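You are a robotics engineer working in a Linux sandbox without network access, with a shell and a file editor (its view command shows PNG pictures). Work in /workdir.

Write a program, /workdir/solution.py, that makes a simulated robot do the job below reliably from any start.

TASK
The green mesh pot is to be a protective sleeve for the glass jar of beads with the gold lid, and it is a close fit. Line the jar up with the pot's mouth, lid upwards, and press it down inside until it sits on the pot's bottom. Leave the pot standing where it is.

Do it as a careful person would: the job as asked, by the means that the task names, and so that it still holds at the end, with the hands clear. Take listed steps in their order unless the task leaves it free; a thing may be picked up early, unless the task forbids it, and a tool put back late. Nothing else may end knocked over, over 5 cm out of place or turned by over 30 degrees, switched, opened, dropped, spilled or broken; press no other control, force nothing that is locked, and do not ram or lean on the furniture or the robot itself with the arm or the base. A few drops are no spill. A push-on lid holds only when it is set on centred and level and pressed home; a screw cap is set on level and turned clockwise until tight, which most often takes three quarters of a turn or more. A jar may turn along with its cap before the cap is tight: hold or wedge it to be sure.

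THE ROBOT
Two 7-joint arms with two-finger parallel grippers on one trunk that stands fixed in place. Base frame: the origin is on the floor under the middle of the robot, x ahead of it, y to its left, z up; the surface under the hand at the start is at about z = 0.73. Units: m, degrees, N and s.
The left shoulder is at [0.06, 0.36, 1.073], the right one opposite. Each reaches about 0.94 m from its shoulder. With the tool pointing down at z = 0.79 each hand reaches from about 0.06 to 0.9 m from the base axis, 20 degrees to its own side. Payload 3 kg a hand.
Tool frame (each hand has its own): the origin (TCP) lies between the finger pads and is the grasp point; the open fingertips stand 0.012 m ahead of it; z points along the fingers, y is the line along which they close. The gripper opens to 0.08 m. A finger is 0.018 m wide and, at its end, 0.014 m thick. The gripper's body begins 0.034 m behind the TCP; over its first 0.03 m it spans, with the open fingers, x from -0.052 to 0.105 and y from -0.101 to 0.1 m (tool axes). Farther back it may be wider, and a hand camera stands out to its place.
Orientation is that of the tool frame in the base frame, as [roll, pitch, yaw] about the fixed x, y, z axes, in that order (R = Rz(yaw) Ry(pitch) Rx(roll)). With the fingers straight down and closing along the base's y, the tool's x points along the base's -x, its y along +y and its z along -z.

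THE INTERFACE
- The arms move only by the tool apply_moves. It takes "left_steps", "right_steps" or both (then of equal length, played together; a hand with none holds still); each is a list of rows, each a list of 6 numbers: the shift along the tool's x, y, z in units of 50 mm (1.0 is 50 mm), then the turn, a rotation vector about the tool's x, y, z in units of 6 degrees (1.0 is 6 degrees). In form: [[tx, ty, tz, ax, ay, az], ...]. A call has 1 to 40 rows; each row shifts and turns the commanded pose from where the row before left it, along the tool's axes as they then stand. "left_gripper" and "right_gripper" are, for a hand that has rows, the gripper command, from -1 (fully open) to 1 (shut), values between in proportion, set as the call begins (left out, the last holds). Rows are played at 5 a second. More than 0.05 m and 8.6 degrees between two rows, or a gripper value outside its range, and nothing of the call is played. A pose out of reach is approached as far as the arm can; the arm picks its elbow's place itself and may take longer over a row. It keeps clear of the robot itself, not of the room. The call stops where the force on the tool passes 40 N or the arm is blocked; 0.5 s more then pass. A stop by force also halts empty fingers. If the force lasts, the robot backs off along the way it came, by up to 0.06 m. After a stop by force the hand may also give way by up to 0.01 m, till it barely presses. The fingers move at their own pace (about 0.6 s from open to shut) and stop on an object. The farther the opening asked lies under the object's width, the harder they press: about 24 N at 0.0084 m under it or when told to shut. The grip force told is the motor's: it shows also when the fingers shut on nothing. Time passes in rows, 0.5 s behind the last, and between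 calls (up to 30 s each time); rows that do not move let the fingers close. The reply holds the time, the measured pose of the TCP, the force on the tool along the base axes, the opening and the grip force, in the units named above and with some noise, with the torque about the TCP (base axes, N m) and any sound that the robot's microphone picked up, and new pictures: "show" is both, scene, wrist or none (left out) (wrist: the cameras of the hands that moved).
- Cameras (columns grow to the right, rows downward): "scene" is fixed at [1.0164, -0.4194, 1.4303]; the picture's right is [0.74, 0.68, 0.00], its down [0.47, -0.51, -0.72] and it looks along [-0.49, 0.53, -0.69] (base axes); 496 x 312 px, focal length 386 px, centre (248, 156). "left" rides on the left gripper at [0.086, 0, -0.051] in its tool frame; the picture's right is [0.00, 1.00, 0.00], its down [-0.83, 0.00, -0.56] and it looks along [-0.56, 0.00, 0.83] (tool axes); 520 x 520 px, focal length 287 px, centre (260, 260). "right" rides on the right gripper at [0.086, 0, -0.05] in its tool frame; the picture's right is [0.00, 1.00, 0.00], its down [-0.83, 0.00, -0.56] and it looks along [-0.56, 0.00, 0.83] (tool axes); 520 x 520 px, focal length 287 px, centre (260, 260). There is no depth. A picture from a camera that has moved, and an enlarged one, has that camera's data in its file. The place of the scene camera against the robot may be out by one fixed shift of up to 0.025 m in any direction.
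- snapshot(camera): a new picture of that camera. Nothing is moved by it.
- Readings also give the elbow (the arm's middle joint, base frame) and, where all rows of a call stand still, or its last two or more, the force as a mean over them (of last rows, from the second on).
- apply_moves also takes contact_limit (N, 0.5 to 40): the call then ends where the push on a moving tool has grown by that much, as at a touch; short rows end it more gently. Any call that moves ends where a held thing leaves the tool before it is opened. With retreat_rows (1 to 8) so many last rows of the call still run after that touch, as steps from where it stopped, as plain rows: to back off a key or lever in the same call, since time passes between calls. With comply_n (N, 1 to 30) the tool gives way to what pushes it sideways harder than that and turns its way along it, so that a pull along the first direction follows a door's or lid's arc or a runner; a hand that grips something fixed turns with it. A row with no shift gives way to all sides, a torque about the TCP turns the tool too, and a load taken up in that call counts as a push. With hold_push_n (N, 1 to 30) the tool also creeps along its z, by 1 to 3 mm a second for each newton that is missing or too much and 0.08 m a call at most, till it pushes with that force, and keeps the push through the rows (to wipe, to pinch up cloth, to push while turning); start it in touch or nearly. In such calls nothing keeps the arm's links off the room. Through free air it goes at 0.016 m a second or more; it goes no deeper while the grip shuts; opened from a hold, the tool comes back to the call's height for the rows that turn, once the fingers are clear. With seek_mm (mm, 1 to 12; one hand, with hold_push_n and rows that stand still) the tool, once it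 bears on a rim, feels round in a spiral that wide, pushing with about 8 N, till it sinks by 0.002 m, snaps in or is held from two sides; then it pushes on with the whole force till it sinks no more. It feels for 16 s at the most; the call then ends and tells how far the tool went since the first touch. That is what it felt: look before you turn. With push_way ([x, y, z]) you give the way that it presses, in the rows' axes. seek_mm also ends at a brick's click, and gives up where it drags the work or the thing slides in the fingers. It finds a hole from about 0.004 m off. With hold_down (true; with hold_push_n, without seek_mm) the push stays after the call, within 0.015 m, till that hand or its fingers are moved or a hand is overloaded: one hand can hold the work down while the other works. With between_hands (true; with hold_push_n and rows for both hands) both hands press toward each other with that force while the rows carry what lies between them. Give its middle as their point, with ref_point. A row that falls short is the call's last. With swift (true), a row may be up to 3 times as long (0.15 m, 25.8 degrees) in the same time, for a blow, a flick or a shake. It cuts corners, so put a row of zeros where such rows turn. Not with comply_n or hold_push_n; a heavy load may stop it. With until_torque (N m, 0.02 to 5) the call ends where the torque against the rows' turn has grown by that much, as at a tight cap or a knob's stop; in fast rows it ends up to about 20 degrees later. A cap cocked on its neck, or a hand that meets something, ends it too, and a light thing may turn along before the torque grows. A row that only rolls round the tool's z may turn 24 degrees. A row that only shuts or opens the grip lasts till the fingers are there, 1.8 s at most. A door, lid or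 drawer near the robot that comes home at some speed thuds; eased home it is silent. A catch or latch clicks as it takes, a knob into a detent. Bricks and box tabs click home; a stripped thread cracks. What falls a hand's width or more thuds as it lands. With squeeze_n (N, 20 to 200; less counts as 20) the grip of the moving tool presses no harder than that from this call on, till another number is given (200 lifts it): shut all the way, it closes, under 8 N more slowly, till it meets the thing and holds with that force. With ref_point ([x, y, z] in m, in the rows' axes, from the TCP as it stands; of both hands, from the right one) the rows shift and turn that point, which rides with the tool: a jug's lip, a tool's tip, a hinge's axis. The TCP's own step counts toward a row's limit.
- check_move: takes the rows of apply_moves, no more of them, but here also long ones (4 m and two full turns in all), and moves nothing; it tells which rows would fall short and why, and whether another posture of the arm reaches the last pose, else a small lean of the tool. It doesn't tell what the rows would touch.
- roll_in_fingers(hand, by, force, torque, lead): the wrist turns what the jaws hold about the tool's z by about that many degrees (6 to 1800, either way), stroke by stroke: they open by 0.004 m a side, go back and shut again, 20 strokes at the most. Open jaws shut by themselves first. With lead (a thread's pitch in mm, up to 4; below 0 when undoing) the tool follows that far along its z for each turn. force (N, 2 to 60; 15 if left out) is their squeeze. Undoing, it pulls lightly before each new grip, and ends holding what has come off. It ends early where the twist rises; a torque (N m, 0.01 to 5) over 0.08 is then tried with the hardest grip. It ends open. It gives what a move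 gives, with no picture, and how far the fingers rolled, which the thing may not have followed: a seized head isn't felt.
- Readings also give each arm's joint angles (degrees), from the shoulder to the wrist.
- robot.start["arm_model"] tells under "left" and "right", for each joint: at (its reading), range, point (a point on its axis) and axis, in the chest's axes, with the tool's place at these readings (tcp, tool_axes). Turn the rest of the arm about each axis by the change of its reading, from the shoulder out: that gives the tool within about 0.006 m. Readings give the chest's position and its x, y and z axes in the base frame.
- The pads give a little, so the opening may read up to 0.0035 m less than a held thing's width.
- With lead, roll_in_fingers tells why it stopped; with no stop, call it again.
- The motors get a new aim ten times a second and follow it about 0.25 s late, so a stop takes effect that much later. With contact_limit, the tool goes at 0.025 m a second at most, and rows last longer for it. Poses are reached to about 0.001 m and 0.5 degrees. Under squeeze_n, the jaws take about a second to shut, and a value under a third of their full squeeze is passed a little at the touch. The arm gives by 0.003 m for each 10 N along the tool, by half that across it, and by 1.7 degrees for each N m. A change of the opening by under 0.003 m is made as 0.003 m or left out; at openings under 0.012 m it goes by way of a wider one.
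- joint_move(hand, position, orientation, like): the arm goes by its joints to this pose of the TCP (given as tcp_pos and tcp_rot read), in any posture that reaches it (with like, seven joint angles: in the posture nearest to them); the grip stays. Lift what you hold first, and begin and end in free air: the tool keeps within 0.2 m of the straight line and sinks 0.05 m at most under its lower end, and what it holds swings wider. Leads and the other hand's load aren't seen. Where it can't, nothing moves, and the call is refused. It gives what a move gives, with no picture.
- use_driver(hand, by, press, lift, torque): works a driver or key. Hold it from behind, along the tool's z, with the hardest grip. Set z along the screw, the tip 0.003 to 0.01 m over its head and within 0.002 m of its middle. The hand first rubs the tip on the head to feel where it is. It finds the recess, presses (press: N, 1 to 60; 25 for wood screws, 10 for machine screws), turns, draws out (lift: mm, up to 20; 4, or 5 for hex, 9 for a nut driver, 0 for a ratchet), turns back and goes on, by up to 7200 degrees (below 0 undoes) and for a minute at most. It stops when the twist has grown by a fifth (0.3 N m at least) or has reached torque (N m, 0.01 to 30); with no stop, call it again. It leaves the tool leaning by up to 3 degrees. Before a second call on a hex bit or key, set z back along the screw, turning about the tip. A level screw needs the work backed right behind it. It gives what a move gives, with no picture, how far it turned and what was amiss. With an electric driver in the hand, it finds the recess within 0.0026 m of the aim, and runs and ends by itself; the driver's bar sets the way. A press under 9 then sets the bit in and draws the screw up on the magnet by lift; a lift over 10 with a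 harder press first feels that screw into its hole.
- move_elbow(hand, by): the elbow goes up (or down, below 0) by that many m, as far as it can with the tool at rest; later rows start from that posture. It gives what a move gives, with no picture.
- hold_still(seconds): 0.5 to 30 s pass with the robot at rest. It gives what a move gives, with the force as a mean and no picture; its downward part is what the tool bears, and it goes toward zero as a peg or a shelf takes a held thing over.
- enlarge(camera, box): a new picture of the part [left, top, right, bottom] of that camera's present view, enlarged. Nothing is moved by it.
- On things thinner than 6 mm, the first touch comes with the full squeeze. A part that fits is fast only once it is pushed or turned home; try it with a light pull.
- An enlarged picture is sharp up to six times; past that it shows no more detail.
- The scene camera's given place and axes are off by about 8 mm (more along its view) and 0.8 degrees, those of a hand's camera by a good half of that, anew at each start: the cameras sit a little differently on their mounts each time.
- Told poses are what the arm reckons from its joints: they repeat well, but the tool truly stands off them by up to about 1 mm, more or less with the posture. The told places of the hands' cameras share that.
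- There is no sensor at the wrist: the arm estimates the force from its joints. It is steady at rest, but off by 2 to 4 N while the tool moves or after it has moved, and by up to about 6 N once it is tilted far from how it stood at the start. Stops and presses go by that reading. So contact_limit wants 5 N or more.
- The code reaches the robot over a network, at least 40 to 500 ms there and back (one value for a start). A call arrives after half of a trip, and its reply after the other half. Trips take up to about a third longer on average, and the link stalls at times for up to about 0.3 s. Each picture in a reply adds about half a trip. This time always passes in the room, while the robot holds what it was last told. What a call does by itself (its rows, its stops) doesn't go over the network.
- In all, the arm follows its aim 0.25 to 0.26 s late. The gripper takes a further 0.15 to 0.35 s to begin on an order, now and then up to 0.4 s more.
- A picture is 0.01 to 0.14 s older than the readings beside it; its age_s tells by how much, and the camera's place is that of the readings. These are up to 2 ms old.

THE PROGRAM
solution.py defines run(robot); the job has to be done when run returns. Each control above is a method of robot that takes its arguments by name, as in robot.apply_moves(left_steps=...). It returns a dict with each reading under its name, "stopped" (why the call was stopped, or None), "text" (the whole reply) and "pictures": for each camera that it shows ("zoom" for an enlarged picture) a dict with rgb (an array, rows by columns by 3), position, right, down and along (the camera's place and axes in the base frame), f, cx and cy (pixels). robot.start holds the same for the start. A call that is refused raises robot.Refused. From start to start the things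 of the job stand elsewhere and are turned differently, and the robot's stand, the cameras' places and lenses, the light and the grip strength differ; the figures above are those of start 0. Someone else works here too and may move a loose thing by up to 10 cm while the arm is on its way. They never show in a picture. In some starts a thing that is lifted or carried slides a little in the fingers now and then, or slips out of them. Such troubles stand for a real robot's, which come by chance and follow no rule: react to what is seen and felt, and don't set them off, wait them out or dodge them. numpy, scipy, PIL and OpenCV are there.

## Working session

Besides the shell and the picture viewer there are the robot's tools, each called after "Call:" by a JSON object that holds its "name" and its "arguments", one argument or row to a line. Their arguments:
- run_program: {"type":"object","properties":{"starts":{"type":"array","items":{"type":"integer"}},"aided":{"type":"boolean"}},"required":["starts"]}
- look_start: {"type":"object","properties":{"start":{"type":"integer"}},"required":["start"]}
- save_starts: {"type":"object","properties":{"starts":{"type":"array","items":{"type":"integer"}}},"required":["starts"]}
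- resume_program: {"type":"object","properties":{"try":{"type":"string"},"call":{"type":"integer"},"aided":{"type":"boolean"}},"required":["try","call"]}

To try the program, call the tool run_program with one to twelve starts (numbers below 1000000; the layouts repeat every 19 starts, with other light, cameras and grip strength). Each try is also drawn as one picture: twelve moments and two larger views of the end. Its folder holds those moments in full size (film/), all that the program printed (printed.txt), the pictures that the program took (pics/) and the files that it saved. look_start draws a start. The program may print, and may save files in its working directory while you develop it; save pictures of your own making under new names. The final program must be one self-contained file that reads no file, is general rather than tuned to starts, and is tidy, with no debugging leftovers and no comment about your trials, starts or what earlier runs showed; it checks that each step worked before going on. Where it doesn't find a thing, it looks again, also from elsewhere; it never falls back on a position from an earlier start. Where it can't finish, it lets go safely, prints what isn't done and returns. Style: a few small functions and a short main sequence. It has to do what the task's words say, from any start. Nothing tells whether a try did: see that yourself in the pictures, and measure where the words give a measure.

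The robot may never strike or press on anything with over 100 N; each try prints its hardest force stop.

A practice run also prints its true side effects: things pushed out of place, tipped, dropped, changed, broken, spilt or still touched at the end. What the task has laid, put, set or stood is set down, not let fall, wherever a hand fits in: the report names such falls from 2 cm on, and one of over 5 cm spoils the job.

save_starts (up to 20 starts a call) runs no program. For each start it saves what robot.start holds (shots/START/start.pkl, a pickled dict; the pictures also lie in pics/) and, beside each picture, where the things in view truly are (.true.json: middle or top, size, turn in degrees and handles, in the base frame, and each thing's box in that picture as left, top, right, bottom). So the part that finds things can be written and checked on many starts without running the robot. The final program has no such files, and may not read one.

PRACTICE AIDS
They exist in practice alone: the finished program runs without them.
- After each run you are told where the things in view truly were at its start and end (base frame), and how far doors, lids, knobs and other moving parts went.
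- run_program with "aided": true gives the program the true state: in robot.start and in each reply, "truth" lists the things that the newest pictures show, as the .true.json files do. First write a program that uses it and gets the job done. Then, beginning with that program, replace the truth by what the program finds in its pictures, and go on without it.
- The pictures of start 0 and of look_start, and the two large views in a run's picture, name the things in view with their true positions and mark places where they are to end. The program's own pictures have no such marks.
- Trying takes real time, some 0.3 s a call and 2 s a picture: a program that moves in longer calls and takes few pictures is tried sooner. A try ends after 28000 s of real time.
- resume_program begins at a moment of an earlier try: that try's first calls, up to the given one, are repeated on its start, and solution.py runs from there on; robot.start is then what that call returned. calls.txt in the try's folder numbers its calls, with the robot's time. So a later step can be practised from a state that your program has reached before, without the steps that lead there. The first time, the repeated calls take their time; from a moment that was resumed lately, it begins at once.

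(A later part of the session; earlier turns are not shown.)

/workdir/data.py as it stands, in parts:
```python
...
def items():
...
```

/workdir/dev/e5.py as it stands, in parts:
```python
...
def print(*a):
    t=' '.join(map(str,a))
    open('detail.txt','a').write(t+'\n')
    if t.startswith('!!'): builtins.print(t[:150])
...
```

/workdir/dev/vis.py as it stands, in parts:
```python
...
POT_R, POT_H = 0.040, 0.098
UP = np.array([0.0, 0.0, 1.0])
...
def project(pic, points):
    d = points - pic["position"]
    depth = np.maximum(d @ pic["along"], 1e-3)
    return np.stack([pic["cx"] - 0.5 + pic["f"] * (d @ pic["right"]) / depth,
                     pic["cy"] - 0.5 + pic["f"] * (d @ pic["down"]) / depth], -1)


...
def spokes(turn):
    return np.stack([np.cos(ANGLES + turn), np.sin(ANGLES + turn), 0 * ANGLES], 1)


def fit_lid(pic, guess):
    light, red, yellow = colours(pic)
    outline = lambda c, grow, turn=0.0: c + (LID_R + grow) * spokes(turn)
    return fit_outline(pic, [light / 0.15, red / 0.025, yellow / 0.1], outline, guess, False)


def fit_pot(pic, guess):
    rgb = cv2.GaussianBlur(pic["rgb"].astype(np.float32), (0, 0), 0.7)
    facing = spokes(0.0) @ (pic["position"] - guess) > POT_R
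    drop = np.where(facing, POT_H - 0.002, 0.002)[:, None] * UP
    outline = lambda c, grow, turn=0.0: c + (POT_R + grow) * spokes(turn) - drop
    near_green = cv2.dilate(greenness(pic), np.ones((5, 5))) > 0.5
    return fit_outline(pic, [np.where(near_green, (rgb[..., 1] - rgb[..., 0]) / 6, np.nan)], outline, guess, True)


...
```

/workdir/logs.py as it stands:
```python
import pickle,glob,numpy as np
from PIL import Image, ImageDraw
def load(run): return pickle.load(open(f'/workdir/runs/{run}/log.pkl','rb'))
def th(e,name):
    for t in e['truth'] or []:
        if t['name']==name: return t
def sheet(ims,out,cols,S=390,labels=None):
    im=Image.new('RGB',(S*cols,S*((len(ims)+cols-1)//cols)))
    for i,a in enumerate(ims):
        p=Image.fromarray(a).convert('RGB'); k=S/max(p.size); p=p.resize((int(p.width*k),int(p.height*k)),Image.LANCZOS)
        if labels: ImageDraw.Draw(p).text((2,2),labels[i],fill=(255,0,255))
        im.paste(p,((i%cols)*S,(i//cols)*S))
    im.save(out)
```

Call:
{"name": "run_program", "arguments": {
  "starts": [12,13,15,17,18,19,22],
  "aided": true
}}

```text
start 12: the program ran to its end; ended at 50 s after 40 calls; force stops 0; side effects: none; picture: runs/009_start12/film.png
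truly, at the start (base frame, m): bead jar middle [0.722, -0.107, 0.776], turned 165.0 degrees; hook pot middle [0.589, -0.043, 0.779], turned 51.0 degrees; gold strap end middle [0.57, -0.388, 0.732]; woven pouch middle [0.665, -0.376, 0.748]; woven pouch middle [0.593, -0.497, 0.747]; gold strap middle [0.684, -0.402, 0.76]; gold ribbon middle [0.727, -0.258, 0.731]; lid middle [0.722, -0.107, 0.819], turned 165.0 degrees; dotted lining middle [0.565, -0.628, 0.733], its own corners [[0.467, -0.562, 0.733], [0.567, -0.74, 0.734], [0.653, -0.671, 0.736], [0.573, -0.539, 0.746]], 100% lying open; crochet hook middle [0.76, -0.217, 0.732], turned -90.0 degrees; pressing board middle [0.625, 0.44, 0.741], turned -90.0 degrees; ribbon spool middle [0.806, -0.243, 0.765], turned 32.0 degrees; leather tag middle [0.805, 0.194, 0.731], turned -82.0 degrees; flowered ribbon end middle [0.751, -0.568, 0.734]
truly, at the end (base frame, m): bead jar middle [0.59, -0.042, 0.78], turned 175.0 degrees; hook pot middle [0.59, -0.043, 0.779], turned 50.0 degrees; lid middle [0.59, -0.042, 0.823], turned 175.0 degrees; crochet hook middle [0.76, -0.217, 0.732], turned -90.0 degrees; gold ribbon middle [0.727, -0.258, 0.731]; ribbon spool middle [0.806, -0.243, 0.765], turned 32.0 degrees; leather tag middle [0.805, 0.194, 0.731], turned -82.0 degrees; woven pouch middle [0.665, -0.376, 0.748]; gold strap end middle [0.57, -0.388, 0.732]; weaving comb middle [0.876, -0.248, 0.732], turned -90.0 degrees; leather tag middle [0.857, 0.19, 0.731], turned -91.0 degrees; gold strap middle [0.684, -0.402, 0.76]; pressing board middle [0.625, 0.44, 0.741], turned -90.0 degrees; small card loom middle [0.954, -0.024, 0.732], turned -90.0 degrees; yarn strand middle [0.956, -0.14, 0.731]; rust-red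 yarn hank middle [0.944, -0.2, 0.739]
!! off 0 dir 270.0 z 0.8406 pot shift [0. 0.] F [-0.9, 1.2, 1.6]

start 13: the program ran to its end; ended at 49 s after 40 calls; force stops 0; side effects: none; picture: runs/009_start13/film.png
truly, at the start (base frame, m): bead jar middle [0.822, -0.004, 0.776], turned -130.0 degrees; hook pot middle [0.563, -0.183, 0.779], turned -103.0 degrees; gold strap end middle [0.62, -0.338, 0.732]; lid middle [0.822, -0.004, 0.819], turned -130.0 degrees; woven pouch middle [0.643, -0.447, 0.747]; woven pouch middle [0.715, -0.326, 0.748]; gold strap middle [0.734, -0.352, 0.76]; leather tag middle [0.855, 0.244, 0.731], turned -82.0 degrees; dotted lining middle [0.615, -0.578, 0.733], its own corners [[0.517, -0.512, 0.733], [0.618, -0.69, 0.734], [0.703, -0.621, 0.736], [0.623, -0.489, 0.746]], 100% lying open; leather tag middle [0.907, 0.24, 0.731], turned -91.0 degrees; gold ribbon middle [0.777, -0.208, 0.731]
truly, at the end (base frame, m): bead jar middle [0.565, -0.182, 0.78], turned -135.0 degrees; hook pot middle [0.564, -0.183, 0.779], turned -103.0 degrees; lid middle [0.565, -0.182, 0.823], turned -135.0 degrees; gold strap end middle [0.62, -0.338, 0.732]; woven pouch middle [0.715, -0.326, 0.748]; gold ribbon middle [0.777, -0.208, 0.731]; gold strap middle [0.734, -0.352, 0.76]; crochet hook middle [0.81, -0.167, 0.732], turned -90.0 degrees; woven pouch middle [0.643, -0.447, 0.747]; ribbon spool middle [0.856, -0.193, 0.765], turned 32.0 degrees; weaving comb middle [0.926, -0.198, 0.732], turned -90.0 degrees; rainbow yarn hank middle [0.907, -0.284, 0.737], turned -90.0 degrees; pressing board middle [0.675, 0.49, 0.741], turned -90.0 degrees; dotted lining middle [0.615, -0.578, 0.733], its own corners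 [[0.517, -0.512, 0.733], [0.618, -0.69, 0.734], [0.703, -0.621, 0.736], [0.623, -0.489, 0.746]], 100% lying open
!! off 0 dir 180.0 z 0.8424 pot shift [1. 0.] F [-0.2, 1.2, -0.2]

start 15: the program ran to its end; ended at 71 s after 60 calls; force stops 0; side effects: none; picture: runs/009_start15/film.png
truly, at the start (base frame, m): bead jar middle [0.789, 0.144, 0.776], turned 147.0 degrees; hook pot middle [0.665, 0.151, 0.779], turned -133.0 degrees; woven pouch middle [0.715, -0.326, 0.748]; gold ribbon middle [0.777, -0.208, 0.731]; gold strap end middle [0.62, -0.338, 0.732]; gold strap middle [0.734, -0.352, 0.76]; crochet hook middle [0.81, -0.166, 0.732], turned -90.0 degrees; ribbon spool middle [0.856, -0.193, 0.765], turned 32.0 degrees; woven pouch middle [0.643, -0.447, 0.747]; lid middle [0.789, 0.144, 0.819], turned 147.0 degrees; weaving comb middle [0.926, -0.198, 0.732], turned -90.0 degrees; rainbow yarn hank middle [0.907, -0.283, 0.737], turned -90.0 degrees; royal blue yarn hank middle [0.944, -0.308, 0.738], turned -90.0 degrees
truly, at the end (base frame, m): bead jar middle [0.664, 0.15, 0.78], turned 142.0 degrees; hook pot middle [0.665, 0.151, 0.779], turned -133.0 degrees; lid middle [0.664, 0.15, 0.823], turned 142.0 degrees; pressing board middle [0.675, 0.49, 0.741], turned -90.0 degrees; crochet hook middle [0.81, -0.166, 0.732], turned -90.0 degrees; small card loom middle [1.004, 0.026, 0.732], turned -90.0 degrees; woven pouch middle [0.643, -0.447, 0.747]; gold ribbon middle [0.777, -0.208, 0.731]; ribbon spool middle [0.856, -0.193, 0.765], turned 32.0 degrees; gold strap end middle [0.62, -0.338, 0.732]; gold strap middle [0.734, -0.352, 0.76]; woven pouch middle [0.715, -0.326, 0.748]
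!!LOST 40.5 [0.7891 0.1435 0.8974]
!!LOST 49.8 [0.7893 0.1383 0.9017]
!! off 0 dir 0.0 z 0.8403 pot shift [0. 0.] F [-0.9, 1.5, -1.8]

start 17: the program ran to its end; ended at 54 s after 40 calls; force stops 0; side effects: none; picture: runs/009_start17/film.png
truly, at the start (base frame, m): bead jar middle [0.836, 0.091, 0.776], turned -58.0 degrees; hook pot middle [0.669, -0.096, 0.779], turned 18.0 degrees; pressing board middle [0.725, 0.44, 0.741], turned -90.0 degrees; lid middle [0.836, 0.091, 0.819], turned -58.0 degrees; gold strap end middle [0.67, -0.388, 0.732]; woven pouch middle [0.765, -0.376, 0.748]; woven pouch middle [0.693, -0.497, 0.747]; gold strap middle [0.784, -0.402, 0.76]
truly, at the end (base frame, m): bead jar middle [0.668, -0.095, 0.78], turned -76.0 degrees; hook pot middle [0.669, -0.096, 0.779], turned 18.0 degrees; lid middle [0.668, -0.095, 0.823], turned -76.0 degrees; crochet hook middle [0.86, -0.217, 0.732], turned -90.0 degrees; gold ribbon middle [0.827, -0.258, 0.731]; ribbon spool middle [0.906, -0.243, 0.765], turned 32.0 degrees; woven pouch middle [0.765, -0.376, 0.748]; gold strap end middle [0.67, -0.388, 0.732]; gold strap middle [0.784, -0.402, 0.76]; leather tag middle [0.905, 0.194, 0.731], turned -82.0 degrees; woven pouch middle [0.693, -0.497, 0.747]
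!! off 0 dir 180.0 z 0.8417 pot shift [0. 0.] F [-2.1, 0.8, 1.5]

start 18: the program ran to its end; ended at 49 s after 40 calls; force stops 0; side effects: none; picture: runs/009_start18/film.png
truly, at the start (base frame, m): bead jar middle [0.712, -0.004, 0.776], turned -128.0 degrees; hook pot middle [0.674, -0.135, 0.779], turned 154.0 degrees; lid middle [0.712, -0.004, 0.819], turned -128.0 degrees; gold strap end middle [0.67, -0.388, 0.732]; woven pouch middle [0.693, -0.497, 0.747]; pressing board middle [0.725, 0.44, 0.741], turned -90.0 degrees; woven pouch middle [0.765, -0.376, 0.748]; gold strap middle [0.784, -0.402, 0.76]; leather tag middle [0.905, 0.194, 0.731], turned -82.0 degrees
truly, at the end (base frame, m): bead jar middle [0.675, -0.137, 0.78], turned -137.0 degrees; hook pot middle [0.674, -0.135, 0.779], turned 153.0 degrees; lid middle [0.675, -0.137, 0.823], turned -137.0 degrees; gold ribbon middle [0.827, -0.258, 0.731]; crochet hook middle [0.86, -0.217, 0.732], turned -90.0 degrees; ribbon spool middle [0.906, -0.243, 0.765], turned 32.0 degrees; woven pouch middle [0.765, -0.376, 0.748]; gold strap end middle [0.67, -0.388, 0.732]; woven pouch middle [0.693, -0.497, 0.747]; small card loom middle [1.054, -0.024, 0.732], turned -90.0 degrees; pressing board middle [0.725, 0.44, 0.741], turned -90.0 degrees; leather tag middle [0.905, 0.194, 0.731], turned -82.0 degrees
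!! off 0 dir 180.0 z 0.8402 pot shift [1. 0.] F [0.5, -0.5, 1.7]

start 19: the program ran to its end; ended at 59 s after 40 calls; force stops 0; side effects: none; picture: runs/009_start19/film.png
truly, at the start (base frame, m): bead jar middle [0.778, 0.176, 0.776], turned 168.0 degrees; hook pot middle [0.768, -0.121, 0.779], turned -142.0 degrees; lid middle [0.778, 0.176, 0.819], turned 168.0 degrees; pressing board middle [0.675, 0.44, 0.741], turned -90.0 degrees; gold strap end middle [0.62, -0.388, 0.732]; leather tag middle [0.855, 0.194, 0.731], turned -82.0 degrees; woven pouch middle [0.715, -0.376, 0.748]
truly, at the end (base frame, m): bead jar middle [0.767, -0.121, 0.78], turned 148.0 degrees; hook pot middle [0.769, -0.122, 0.779], turned -142.0 degrees; lid middle [0.767, -0.121, 0.823], turned 148.0 degrees; crochet hook middle [0.81, -0.217, 0.732], turned -90.0 degrees; ribbon spool middle [0.856, -0.243, 0.765], turned 32.0 degrees; gold ribbon middle [0.777, -0.258, 0.731]; weaving comb middle [0.926, -0.248, 0.732], turned -90.0 degrees; rust-red yarn hank middle [0.994, -0.2, 0.739]; yarn strand middle [1.006, -0.14, 0.731]; woven pouch middle [0.715, -0.376, 0.748]; mustard-yellow yarn hank middle [1.02, -0.152, 0.737], turned -90.0 degrees; rainbow yarn hank middle [0.907, -0.334, 0.737], turned -90.0 degrees; small card loom middle [1.004, -0.024, 0.732], turned -90.0 degrees; gold strap middle [0.734, -0.402, 0.76]; gold strap end middle [0.62, -0.388, 0.732]; leather tag middle [0.855, 0.194, 0.731], turned -82.0 degrees
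truly, parts that move: eyelet press ram slides from 0 (shut) to 22 (open) mm: -0 at the start, -0 to -0 on the way, -0 at the end
!! off 0 dir 270.0 z 0.8426 pot shift [ 1. -1.] F [0.4, -0.8, 1.9]

start 22: the program ran to its end; ended at 50 s after 40 calls; force stops 0; side effects: none; picture: runs/009_start22/film.png
truly, at the start (base frame, m): bead jar middle [0.901, 0.029, 0.776], turned -17.0 degrees; hook pot middle [0.686, -0.092, 0.779], turned 31.0 degrees; pressing board middle [0.725, 0.44, 0.741], turned -90.0 degrees; lid middle [0.901, 0.029, 0.819], turned -17.0 degrees; gold strap end middle [0.67, -0.388, 0.732]; leather tag middle [0.905, 0.194, 0.731], turned -82.0 degrees
truly, at the end (base frame, m): bead jar middle [0.686, -0.093, 0.78], turned -31.0 degrees; hook pot middle [0.686, -0.092, 0.779], turned 31.0 degrees; lid middle [0.686, -0.093, 0.823], turned -31.0 degrees; crochet hook middle [0.86, -0.217, 0.732], turned -90.0 degrees; gold ribbon middle [0.827, -0.258, 0.731]; ribbon spool middle [0.906, -0.243, 0.765], turned 32.0 degrees; woven pouch middle [0.765, -0.376, 0.748]; gold strap end middle [0.67, -0.388, 0.732]; gold strap middle [0.784, -0.402, 0.76]; weaving comb middle [0.976, -0.248, 0.732], turned -90.0 degrees; rainbow yarn hank middle [0.957, -0.334, 0.737], turned -90.0 degrees; rust-red yarn hank middle [1.044, -0.2, 0.739]; yarn strand middle [1.056, -0.14, 0.731]; small card loom middle [1.054, -0.024, 0.732], turned -90.0 degrees; woven pouch middle [0.693, -0.497, 0.747]; mustard-yellow yarn hank middle [1.07, -0.152, 0.737], turned -90.0 degrees
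!! off 0 dir 0.0 z 0.8430 pot shift [0. 0.] F [-1.7, -2.7, -1.7]
```

```bash
cd /workdir; cat > ev2.py <<'E'
import sys,glob; sys.path.insert(0,'dev')
import logs
from vis import *
np.set_printoptions(precision=1,suppress=True,linewidth=200,sign=' ',floatmode='fixed')
def calib(obs,z,sd_along):
    A=[np.c_[np.zeros((3,2)),np.eye(3)]/0.005];b=[np.zeros(3)]
    for X,e in obs:
        d=X-e['pic']['position']; d/=np.linalg.norm(d)
        W=(np.eye(3)-np.outer(d,d))/0.0004+np.outer(d,d)/sd_along
        A.append(W@np.c_[np.eye(3)[:,:2],-e['R']]); b.append(W@(X-z*UP))
    A=np.vstack(A);b=np.concatenate(b)
    x=np.linalg.lstsq(A,b,rcond=None)[0]
    return x[2:],np.r_[x[:2],z],np.abs(A@x-b)[3:].max()
def onplane(X,e,dl,z):
    c=e['pic']['position']+e['R']@dl; d=X-e['pic']['position']
    return c+d*(z-c[2])/d[2]
for f in sorted(glob.glob('runs/00[89]*/log.pkl')):
    L=logs.load(f.split('/')[1]); G={}
    for e in L: G.setdefault(e['tag'],e)
    J=np.array(logs.th(G['jar'],'bead jar')['centre']); J[2]=0.826
    P=np.array(logs.th(G['pot'],'hook pot')['centre']); P[2]=0.828
    fl=lambda t:(fit_lid(G[t]['pic'],fit_lid(G[t]['pic'],J)[0])[0],G[t]); fp=lambda t:(fit_pot(G[t]['pic'],fit_pot(G[t]['pic'],P)[0])[0],G[t])
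    pots=[fp('pot'),fp('pot90')]; lids=[fl('jar90'),fl('jar'),fl('jarlow')]
    print(f.split('/')[1],'lean %.0f'%np.degrees(np.arccos(-G['pot']['R'][2,2])))
    hp=fit_pot(G['heldpot']['pic'],pots[0][0])
    for nm,(dl,X,r) in dict(pot=calib(pots,0.828,0.0008),lid=calib(lids,0.826,0.003),lid2=calib(lids[:2],0.826,0.002)).items():
        print('  %-5s d'%nm,dl*1000,'res %.1f'%r,'lid err',(onplane(*lids[2],dl,0.826)-J)[:2]*1000,'pot err',(onplane(*pots[0],dl,0.828)-P)[:2]*1000,'lid dz',np.array([(X+e['R']@dl)[2]-0.826 for X,e in lids])*1000,'heldpot',(hp[0]+G['heldpot']['R']@dl-P)*1000,round(hp[1],2))
E
python3 ev2.py
```

```text
008_start16 lean 0
  pot   d [ 2.3  2.2  1.1] res 0.0 lid err [ 3.0  0.4] pot err [-0.4 -0.5] lid dz [-3.0 -4.3 -3.9] heldpot [-0.6 -0.5  0.6] 0.59
  lid   d [ 2.9  1.8 -3.1] res 1.0 lid err [ 0.3 -0.4] pot err [-2.1 -0.5] lid dz [ 1.2 -0.2  0.2] heldpot [-0.1  0.1  4.8] 0.59
  lid2  d [ 2.5  2.1 -2.4] res 0.5 lid err [ 0.6 -0.7] pot err [-2.0 -0.9] lid dz [ 0.4 -0.9 -0.5] heldpot [-0.4 -0.3  4.1] 0.59
009_start12 lean 0
  pot   d [ 0.5 -1.2  4.0] res 0.1 lid err [ 4.5 -0.2] pot err [ 1.8 -0.8] lid dz [-2.6 -3.5 -2.9] heldpot [ 2.0 -0.4  0.6] 0.57
  lid   d [ 0.8 -1.3  0.6] res 0.6 lid err [ 2.1 -1.2] pot err [ 0.5 -1.6] lid dz [ 0.9 -0.1  0.5] heldpot [ 2.3 -0.2  4.0] 0.57
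  lid2  d [ 0.6 -1.1  0.9] res 0.3 lid err [ 2.2 -1.3] pot err [ 0.5 -1.8] lid dz [ 0.5 -0.4  0.2] heldpot [ 2.2 -0.5  3.7] 0.57
009_start13 lean 20
  pot   d [-2.7  0.4  9.8] res 0.5 lid err [ 2.2  2.8] pot err [ 1.5  1.7] lid dz [-2.5 -3.6 -3.2] heldpot [ 2.1  1.8  1.1] 0.51
  lid   d [-2.4  0.6  5.9] res 0.4 lid err [-0.0  1.6] pot err [-0.0  1.0] lid dz [ 1.1  0.2  0.6] heldpot [ 1.1  1.2  4.9] 0.51
  lid2  d [-2.5  0.6  6.1] res 0.5 lid err [ 0.1  1.6] pot err [ 0.0  1.0] lid dz [ 0.9 -0.0  0.3] heldpot [ 1.1  1.2  4.6] 0.51
009_start15 lean 0
  pot   d [-0.9  1.1  1.8] res 0.1 lid err [ 3.0 -0.8] pot err [ 0.9 -0.6] lid dz [-2.2 -2.9 -2.2] heldpot [ 1.0 -0.7  1.2] 0.59
  lid   d [-0.2  1.1 -1.1] res 0.6 lid err [ 1.4 -0.3] pot err [ 0.2 -0.3] lid dz [ 0.7  0.0  0.7] heldpot [ 1.7 -0.9  4.1] 0.59
  lid2  d [-0.3  1.0 -0.7] res 0.2 lid err [ 1.6 -0.3] pot err [ 0.3 -0.3] lid dz [ 0.3 -0.4  0.3] heldpot [ 1.6 -0.8  3.7] 0.59
009_start17 lean 10
  pot   d [-4.6 -2.7  6.9] res 0.5 lid err [ 1.2 -1.5] pot err [ 0.1 -1.3] lid dz [-3.0 -3.8 -2.9] heldpot [ 0.4 -1.6 -0.0] 0.57
  lid   d [-3.9 -3.2  3.7] res 0.4 lid err [-0.3 -0.6] pot err [-0.3 -0.4] lid dz [ 0.1 -0.5  0.3] heldpot [ 0.8 -1.3  3.2] 0.57
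  lid2  d [-3.7 -3.2  3.2] res 0.3 lid err [-0.5 -0.5] pot err [-0.4 -0.3] lid dz [ 0.6  0.0  0.9] heldpot [ 0.8 -1.3  3.8] 0.57
009_start18 lean 0
  pot   d [-0.4 -8.4  5.2] res 0.1 lid err [ 3.4  0.1] pot err [ 0.3 -1.0] lid dz [-2.4 -2.2 -2.1] heldpot [ 0.6 -1.5  0.9] 0.58
  lid   d [-0.2 -9.0  2.1] res 1.0 lid err [ 1.0 -0.9] pot err [-1.3 -1.2] lid dz [ 0.7  0.9  1.0] heldpot [ 0.5 -1.0  4.0] 0.58
  lid2  d [-0.6 -8.7  2.8] res 0.1 lid err [ 1.3 -0.9] pot err [-1.2 -1.5] lid dz [ 0.1  0.2  0.3] heldpot [ 0.3 -1.4  3.4] 0.58
009_start19 lean 25
  pot   d [-3.1 -6.7  5.2] res 0.9 lid err [ 3.3  0.3] pot err [ 1.6 -0.5] lid dz [-3.1  0.3 -3.1] heldpot [ 2.3 -1.3  0.6] 0.51
  lid   d [-2.9 -6.6  2.0] res 1.1 lid err [ 1.4  0.5] pot err [ 0.3  0.1] lid dz [-0.2  3.2 -0.1] heldpot [ 1.3 -0.7  3.6] 0.51
  lid2  d [-3.2 -6.5  3.1] res 1.1 lid err [ 1.8  0.4] pot err [ 0.5 -0.1] lid dz [-1.2  2.1 -1.2] heldpot [ 1.3 -0.8  2.5] 0.51
009_start22 lean 45
  pot   d [-2.3  1.7 12.6] res 2.4 lid err [ 4.4 -1.8] pot err [ 3.5 -2.7] lid dz [-2.1 -2.1 -2.7] heldpot [ 4.5 -3.2  1.5] 0.28
  lid   d [-2.8  2.1  8.5] res 0.5 lid err [ 1.5 -1.1] pot err [ 1.3 -1.6] lid dz [ 1.1  0.5 -0.1] heldpot [ 1.7 -1.7  4.1] 0.28
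  lid2  d [-3.0  2.0  8.8] res 0.5 lid err [ 1.4 -1.0] pot err [ 1.2 -1.5] lid dz [ 0.9  0.1 -0.5] heldpot [ 1.7 -1.6  3.7] 0.28
```

```bash
cd /workdir; cat > ev3.py <<'E'
import sys,glob; sys.path.insert(0,'dev')
import logs
from vis import *
np.set_printoptions(precision=2,suppress=True,linewidth=200)
rows=[];runs=sorted(glob.glob('runs/00[89]*/log.pkl')); N=len(runs)*12+4
def skew(v): return np.array([[0,-v[2],v[1]],[v[2],0,-v[0]],[-v[1],v[0],0]])
A=[];B=[];lab=[]
for n,f in enumerate(runs):
    L=logs.load(f.split('/')[1]); hand=[e for e in L if e['tag']=='jar'][0]['cam']
    J=np.array(logs.th(L[5],'bead jar')['centre']); J[2]=0.826
    P=np.array(logs.th(L[2],'hook pot')['centre']); P[2]=0.828
    o=n*12
    pr=np.zeros((12,N)); pr[:,o:o+12]=np.diag(1/np.array([.004]*3+[.005]*3+[.0008,.0008,.0005]*2)); A.append(pr); B.append(np.zeros(12)); lab.append(None)
    for e in L[:9]:
        if e['cam']!=hand: continue
        for k,(T,fit) in enumerate(((J,fit_lid),(P,fit_pot))):
            if k==0 and e['tag']=='held' and e['p'][2]>0.83: continue
            uv=project(e['pic'],T)
            if not(60<uv[0]<460 and 60<uv[1]<(330 if e['tag']!='held' or k else 450)): continue
            X,q=fit(e['pic'],fit(e['pic'],T)[0])
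            if q<0.75 or np.linalg.norm(X-T)>0.03: continue
            v=X-e['pic']['position']; D=np.linalg.norm(v); d=v/D
            W=(np.eye(3)-np.outer(d,d))/0.0005+np.outer(d,d)/(0.0005+0.02*D*D)
            a=np.zeros((3,N)); a[:,o:o+3]=e['R']; a[:,o+3:o+6]=-skew(v)@e['R']; a[:,o+6+3*k:o+9+3*k]=-np.eye(3)
            a[:,-4+2*k]=D*d; a[:,-3+2*k]=D*D*d
            A.append(W@a); B.append(W@(T-X)); lab.append((k,e['tag'],D,d,W))
x=np.linalg.lstsq(np.vstack(A),np.concatenate(B),rcond=None)[0]
print('lid k,m',x[-4:-2]*100,'pot k,m',x[-2:]*100)
for n in range(len(runs)): print(runs[n][5:16],x[n*12:n*12+3]*1000,np.degrees(x[n*12+3:n*12+6]),x[n*12+6:n*12+12]*1000)
for k in (0,1):
  for t in ('survey','pot','pot90','jar90','jar','jarlow','held'):
    r=[(np.linalg.solve(l[4],a@x-b),l) for a,b,l in zip(A,B,lab) if l and l[0]==k and l[1]==t]
    if r:
        al=np.array([v@l[3] for v,l in r])*1000; la=np.array([np.linalg.norm(v-(v@l[3])*l[3]) for v,l in r])*1000
        print(k,t,len(r),'D %.2f'%np.mean([l[2] for v,l in r]),'along %.1f+-%.1f'%(al.mean(),al.std()),'lat rms %.2f'%np.sqrt((la**2).mean()))
E
python3 ev3.py
```

```text
lid k,m [ 1.18 -2.09] pot k,m [ 2.01 -0.86]
008_start16 [ 2.07  0.92 -3.4 ] [-0.46  0.48  0.06] [-0.25 -0.16 -0.62 -0.45 -0.2   0.49]
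009_start12 [ 0.39 -1.22  0.39] [-0.01  0.25  0.1 ] [ 1.68 -0.82 -0.31  0.92 -0.51  0.3 ]
009_start13 [-1.4   0.59  6.11] [ 0.07 -0.16 -0.26] [ 0.52  1.2  -0.2   0.49  1.35  0.61]
009_start15 [ 0.34  2.03 -1.14] [ 0.36 -0.13  0.08] [ 0.89 -0.38 -0.26  0.61 -0.55  0.38]
009_start17 [-2.67 -2.92  3.68] [ 0.07 -0.25  0.09] [ 0.09 -0.73 -0.22 -0.23 -0.82  0.37]
009_start18 [-0.42 -9.08  1.9 ] [-0.06  0.24  0.  ] [ 0.78 -0.73 -0.27 -0.09 -0.25  0.3 ]
009_start19 [-2.15 -5.61  1.64] [ 0.17 -0.09  0.53] [ 1.02  0.51 -0.07  0.75 -0.34  0.45]
009_start22 [-2.44  2.04  6.96] [ 0.31  0.15 -0.08] [ 1.03 -0.48  0.16  1.06 -1.35  1.06]
0 survey 7 D 0.43 along -1.0+-3.0 lat rms 0.38
0 jar90 8 D 0.18 along 0.1+-0.5 lat rms 0.38
0 jar 8 D 0.18 along 0.4+-1.2 lat rms 0.40
0 jarlow 16 D 0.13 along 0.1+-0.4 lat rms 0.27
0 held 5 D 0.10 along -0.6+-0.3 lat rms 0.44
1 survey 8 D 0.44 along 0.3+-2.4 lat rms 0.23
1 pot 8 D 0.18 along -0.4+-0.7 lat rms 0.59
1 pot90 8 D 0.18 along 0.6+-0.8 lat rms 0.71
1 jar90 1 D 0.23 along -1.2+-0.0 lat rms 0.20
```

```bash
cd /workdir; python3 - <<'E'
s=open('dev/vis.py').read()
s=s.replace('''    drop = np.where(facing, POT_H - 0.002, 0.002)[:, None] * UP
    outline = lambda c, grow, turn=0.0: c + (POT_R + grow) * spokes(turn) - drop''','''    drop = np.where(facing, POT_H - PM[3], PM[1])[:, None] * UP
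    rad = np.where(facing, PM[2], PM[0])[:, None]
    outline = lambda c, grow, turn=0.0: c + (rad + grow) * spokes(turn) - drop''').replace("CELL = ","PM=[0.04,0.002,0.04,0.002]\nCELL = ").replace('0.0265','0.0267')
open('dev/vis.py','w').write(s)
s=open('ev3.py').read()
s=s.replace("np.set_print","PM[:]=[float(v)/1000 for v in sys.argv[1:5]]\nnp.set_print").replace("for n in range(len(runs)): print","for n in range(0): print").replace("for k in (0,1):","print(sys.argv[1:],'chi',((np.vstack(A)@x-np.concatenate(B))**2).sum())\nfor k in (1,):").replace("('survey','pot','pot90','jar90','jar','jarlow','held')","('pot',)")
open('ev4.py','w').write(s)
E
for p in "40.3 1 40.3 1" "40.3 0.5 40.8 1" "40.3 1 39.8 1" "40.5 1 40.5 2" "40.3 1 40.3 0" "40.6 1.5 40 1" "40 0 40 0" "40.3 1 41.3 1"; do python3 ev4.py $p | tr '\n' ' '; echo; done
```

```text
lid k,m [ 0.41 -1.99] pot k,m [ 0.56 -0.19] ['40.3', '1', '40.3', '1'] chi 146.9101058699983 1 pot 8 D 0.18 along -0.5+-0.8 lat rms 0.47 
lid k,m [ 0.38 -1.92] pot k,m [-0.22  0.27] ['40.3', '0.5', '40.8', '1'] chi 155.62137578582303 1 pot 8 D 0.18 along -0.7+-1.1 lat rms 0.47 
lid k,m [ 0.43 -2.05] pot k,m [ 0.96 -0.24] ['40.3', '1', '39.8', '1'] chi 135.3399587155253 1 pot 8 D 0.18 along -0.4+-0.6 lat rms 0.42 
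lid k,m [ 0.44 -2.07] pot k,m [0.26 0.  ] ['40.5', '1', '40.5', '2'] chi 136.11037615517427 1 pot 8 D 0.18 along -0.4+-0.7 lat rms 0.44 
lid k,m [ 0.38 -1.93] pot k,m [ 0.45 -0.39] ['40.3', '1', '40.3', '0'] chi 155.4538900232019 1 pot 8 D 0.18 along -0.6+-0.9 lat rms 0.50 
lid k,m [ 0.47 -2.14] pot k,m [ 0.65 -0.35] ['40.6', '1.5', '40', '1'] chi 136.00350514747228 1 pot 8 D 0.18 along -0.2+-0.5 lat rms 0.45 
lid k,m [ 0.24 -1.62] pot k,m [ 0.76 -0.53] ['40', '0', '40', '0'] chi 129.01655925842138 1 pot 8 D 0.18 along -0.4+-0.9 lat rms 0.39 
lid k,m [ 0.37 -1.89] pot k,m [-0.42  0.19] ['40.3', '1', '41.3', '1'] chi 184.66179030300998 1 pot 8 D 0.18 along -0.8+-1.4 lat rms 0.59 
```

```bash
cd /workdir && ls -la . dev runs && cat dev/base.py && cat dev/e5.py
```

```text
.:
total 72
drwxr-xr-x  7 agent agent 4096 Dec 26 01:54 .
drwxr-xr-x 22 root  root  4096 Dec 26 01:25 ..
-rw-r--r--  1 agent agent 1207 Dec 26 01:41 data.py
drwxr-xr-x  2 agent agent 4096 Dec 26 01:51 dev
-rw-r--r--  1 agent agent 1400 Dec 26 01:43 ev1.py
-rw-r--r--  1 agent agent 1733 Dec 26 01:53 ev2.py
-rw-r--r--  1 agent agent 2192 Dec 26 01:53 ev3.py
-rw-r--r--  1 agent agent 2254 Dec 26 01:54 ev4.py
-rw-r--r--  1 agent agent  619 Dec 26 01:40 logs.py
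drwxr-xr-x  2 agent agent 4096 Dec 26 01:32 pics
drwxr-xr-x 31 agent agent 4096 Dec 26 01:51 runs
-rw-r--r--  1 agent agent  468 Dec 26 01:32 sheet.py
drwxr-xr-x 21 agent agent 4096 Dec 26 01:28 shots
-rw-r--r--  1 agent agent 6075 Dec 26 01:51 solution.py
drwxr-xr-x  3 agent agent 4096 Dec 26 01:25 start0
-rw-r--r--  1 agent agent  790 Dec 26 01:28 tab.py
-rw-r--r--  1 agent agent  286 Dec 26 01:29 truth.py

dev:
total 40
drwxr-xr-x 2 agent agent 4096 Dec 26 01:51 .
drwxr-xr-x 7 agent agent 4096 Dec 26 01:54 ..
-rw-r--r-- 1 agent agent 2239 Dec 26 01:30 base.py
-rw-r--r-- 1 agent agent 1562 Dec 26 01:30 e1.py
-rw-r--r-- 1 agent agent  701 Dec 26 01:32 e2.py
-rw-r--r-- 1 agent agent 3302 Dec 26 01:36 e3.py
-rw-r--r-- 1 agent agent 1049 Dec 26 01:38 e4.py
-rw-r--r-- 1 agent agent 3836 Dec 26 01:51 e5.py
-rw-r--r-- 1 agent agent 5498 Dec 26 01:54 vis.py

runs:
total 124
drwxr-xr-x 31 agent agent 4096 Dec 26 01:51 .
drwxr-xr-x  7 agent agent 4096 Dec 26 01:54 ..
drwxr-xr-x  4 agent agent 4096 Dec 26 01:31 002_start1
drwxr-xr-x  4 agent agent 4096 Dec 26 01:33 003_start3
drwxr-xr-x  4 agent agent 4096 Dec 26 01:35 004_start0
drwxr-xr-x  4 agent agent 4096 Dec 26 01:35 004_start14
drwxr-xr-x  4 agent agent 4096 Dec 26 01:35 004_start2
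drwxr-xr-x  4 agent agent 4096 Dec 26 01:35 004_start3
drwxr-xr-x  4 agent agent 4096 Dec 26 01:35 004_start4
drwxr-xr-x  4 agent agent 4096 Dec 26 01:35 004_start8
drwxr-xr-x  4 agent agent 4096 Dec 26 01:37 005_start0
drwxr-xr-x  4 agent agent 4096 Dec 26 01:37 005_start10
drwxr-xr-x  4 agent agent 4096 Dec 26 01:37 005_start11
drwxr-xr-x  4 agent agent 4096 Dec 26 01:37 005_start3
drwxr-xr-x  4 agent agent 4096 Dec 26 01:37 005_start4
drwxr-xr-x  4 agent agent 4096 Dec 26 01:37 005_start5
drwxr-xr-x  4 agent agent 4096 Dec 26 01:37 005_start6
drwxr-xr-x  4 agent agent 4096 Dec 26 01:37 005_start7
drwxr-xr-x  4 agent agent 4096 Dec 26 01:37 005_start8
drwxr-xr-x  4 agent agent 4096 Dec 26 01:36 005_start9
drwxr-xr-x  4 agent agent 4096 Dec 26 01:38 006_start10
drwxr-xr-x  4 agent agent 4096 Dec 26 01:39 006_start11
drwxr-xr-x  4 agent agent 4096 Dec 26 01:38 006_start9
drwxr-xr-x  4 agent agent 4096 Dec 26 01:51 008_start16
drwxr-xr-x  4 agent agent 4096 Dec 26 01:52 009_start12
drwxr-xr-x  4 agent agent 4096 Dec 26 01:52 009_start13
drwxr-xr-x  4 agent agent 4096 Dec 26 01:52 009_start15
drwxr-xr-x  4 agent agent 4096 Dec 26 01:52 009_start17
drwxr-xr-x  4 agent agent 4096 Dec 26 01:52 009_start18
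drwxr-xr-x  4 agent agent 4096 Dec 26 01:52 009_start19
drwxr-xr-x  4 agent agent 4096 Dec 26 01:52 009_start22
import numpy as np, cv2, pickle
from scipy.spatial.transform import Rotation as Rot

def tool_rot(heading, lean, flip=False):
    """heading: direction (deg) in which fingers lean; lean in deg"""
    R = Rot.from_euler('z', heading, degrees=True) * Rot.from_euler('y', -lean, degrees=True) * Rot.from_matrix(np.diag([-1.,1.,-1.]))
    if flip: R = R * Rot.from_euler('z', 180, degrees=True)
    return R.as_matrix()

class Arm:
    def __init__(s, robot, hand):
        s.robot, s.hand, s.last = robot, hand, robot.start
        s.log=[]
    @property
    def p(s): return np.array(s.last[s.hand+'_tcp_pos'])
    @property
    def R(s): return Rot.from_euler('xyz', s.last[s.hand+'_tcp_rot'], degrees=True).as_matrix()
    def rows(s, p, R, step=0.04, turn=7.5, p0=None, R0=None):
        p0 = s.p if p0 is None else p0; R0 = s.R if R0 is None else R0
        rv = Rot.from_matrix(R0.T@R).as_rotvec()
        n = int(max(1, np.ceil(np.linalg.norm(p-p0)/step), np.ceil(np.degrees(np.linalg.norm(rv))/turn)))
        out=[]
        for i in range(n):
            Ri = R0@Rot.from_rotvec(rv*i/n).as_matrix()
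            out.append(list(map(float,np.r_[Ri.T@(p-p0)/n/0.05, np.degrees(rv)/n/6])))
        return out
    def play(s, rows, grip=None, **kw):
        for i in range(0,len(rows),40):
            a={s.hand+'_steps':rows[i:i+40]}
            if grip is not None: a[s.hand+'_gripper']=grip
            s.last = s.robot.apply_moves(**a, **kw)
            if s.last['stopped']: break
        return s.last
    def go(s, p, R=None, step=0.04, turn=7.5, **kw):
        return s.play(s.rows(np.array(p,float), s.R if R is None else R, step, turn), **kw)
    def say(s, tag):
        h=s.hand; r=s.last
        print(tag, 't',r['time_s'], r[h+'_tcp_pos'], r[h+'_tcp_rot'], 'F',r[h+'_wrist_force'],'T',r[h+'_torque'],'w',r[h+'_grip_width'],r[h+'_gripper_force'],'stop',r['stopped'])
    def snap(s, tag, cam=None):
        cam=cam or s.hand
        r=s.robot.snapshot(camera=cam)
        s.log.append(dict(tag=tag,cam=cam,pic=r['pictures'][cam],p=s.p,R=s.R,truth=r.get('truth')))
        return r
def thing(r,name):
    T=r['truth']
    if isinstance(T,dict):
        T=T.get('things',T)
    for t in T:
        if t['name']==name: return t
import builtins
def print(*a):
    t=' '.join(map(str,a))
    open('detail.txt','a').write(t+'\n')
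    if t.startswith('!!'): builtins.print(t[:150])
SH={'left':np.array([0.06,0.36,1.073]),'right':np.array([0.06,-0.36,1.073])}
def wrist_dist(hand,p,lean):
    d=np.asarray(p)-SH[hand]; t=np.radians(lean)
    return np.hypot(np.hypot(d[0],d[1])-0.088*np.cos(t)-0.207*np.sin(t), d[2]+0.207*np.cos(t)-0.088*np.sin(t))
def lean_for(hand,pts):
    for lean in range(0,50,5):
        if max(wrist_dist(hand,p,lean) for p in pts)<0.705: return lean
    return 45+100*(max(wrist_dist(hand,p,45) for p in pts)-0.70)
def head(hand,p):
    d=np.asarray(p)-SH[hand]; return np.degrees(np.arctan2(d[1],d[0]))
def run(robot):
    S={}
    def upd(r,tag):
        for n in ('bead jar','hook pot'):
            t=thing(r,n)
            if t:
                c=np.array(t['centre'])
                if n in S and n=='hook pot' and np.linalg.norm(c-S[n])>0.01: print('!!POT MOVED',tag,a.last.get('time_s'),S[n],c)
                if n in S and n=='bead jar' and not S.get('held') and np.linalg.norm((c-S[n])[:2])>0.01: print('!!JAR MOVED',tag,a.last.get('time_s'),S[n],c)
                if n=='bead jar' and S.get('held'): print('   jar rel',tag,np.round(c-a.p,4),'tilt',t['tilt'],'w',a.last[a.hand+'_grip_width'])
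                S[n]=c
    upd(robot.start,'start')
    J=lambda z:np.r_[S['bead jar'][:2],z]; P=lambda z:np.r_[S['hook pot'][:2],z]
    cost={h:(lean_for(h,[J(.826),J(.94),P(.84),P(.94)]),max(np.linalg.norm(q-SH[h]) for q in (J(.9),P(.9)))) for h in SH}
    hand=min(cost,key=cost.get); other='left' if hand=='right' else 'right'
    a=Arm(robot,hand); b=Arm(robot,other); b.log=a.log
    sd=1 if hand=='left' else -1
    for arm,s in ((b,-sd),(a,sd)):
        arm.go([0.6,s*0.3,1.12],tool_rot(0,0))
        arm.play([[0,0,0,0,0,3.75*s]]*6)
        arm.go([0.65,s*0.2,1.15],tool_rot(-s*25,30,True))
    upd(a.snap('survey'),'survey');upd(b.snap('survey'),'survey')
    b.go([0.55,-sd*0.42,1.15],tool_rot(0,20,True))
    def lean(): return min(45,lean_for(hand,[J(.826),J(.94),P(.84),P(.94)]))
    def Rat(p,roll=0): return tool_rot(head(hand,p),L,True)@Rot.from_euler('z',-roll*sd,degrees=True).as_matrix()
    L=lean(); print(hand,L)
    def see(tag): upd(a.snap(tag),tag)
    def hover(F,d,roll,tag):
        p=F(0.827)-d*Rat(F(0))[:,2]
        a.go(p,Rat(F(0),roll)); a.play([[0]*6]); a.say(tag); see(tag)
    hover(P,0.11,0,'pot');hover(P,0.11,90,'pot90')
    hover(J,0.11,90,'jar90');hover(J,0.11,0,'jar');hover(J,0.05,0,'jarlow')
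    offs=[]; ang=(int(robot.start['left_tcp_pos'][0]*1e4)%4)*np.pi/2
    for k in range(3):
        hover(J,0.05,0,'jarlow')
        a.go(J(0.826),step=0.02,R=Rat(J(0))); a.say('at jar')
        a.play([[0]*6],grip=1); a.say('shut'); S['held']=True; see('held')
        j=J(0.944)
        a.go(j,Rat(j),step=0.02); a.say('lift'); see('held')
        if a.last[hand+'_grip_width']>0.05:
            p=P(0.944)
            a.go(p,Rat(p),step=0.02); a.say('over pot'); see('heldpot')
        if a.last[hand+'_grip_width']>0.05: break
        print('!!LOST',a.last['time_s'],a.p); S['held']=False; a.go(a.p+[0,0,0.03],grip=-1); upd(a.snap('scene','scene'),'scene')
    else: return
    for off in offs+[0]:
        p0=P(0); o=Rot.from_euler('z',np.radians(head(hand,p0))+ang).apply([off/1000,0,0])
        a.go(P(0.935)+o,Rat(p0),step=0.01)
        a.go(P(0.9 if off else 0.835)+o,Rat(p0),step=0.005,contact_limit=10); a.say('down'); z=a.p[2]; see('try' if off else 'in')
        print('!! off',off,'dir',np.degrees(ang),'z %.4f'%z,'pot shift',np.round(1000*(P(0)-p0)[:2]),'F',a.last[hand+'_wrist_force'])
        if off: a.go(np.r_[a.p[:2],0.935],step=0.01)
    a.play([[0]*6],grip=-0.7); a.say('open'); S['held']=False
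    a.go(P(0.93),Rat(p)); see('after')
    pickle.dump(a.log,open('log.pkl','wb'))
```

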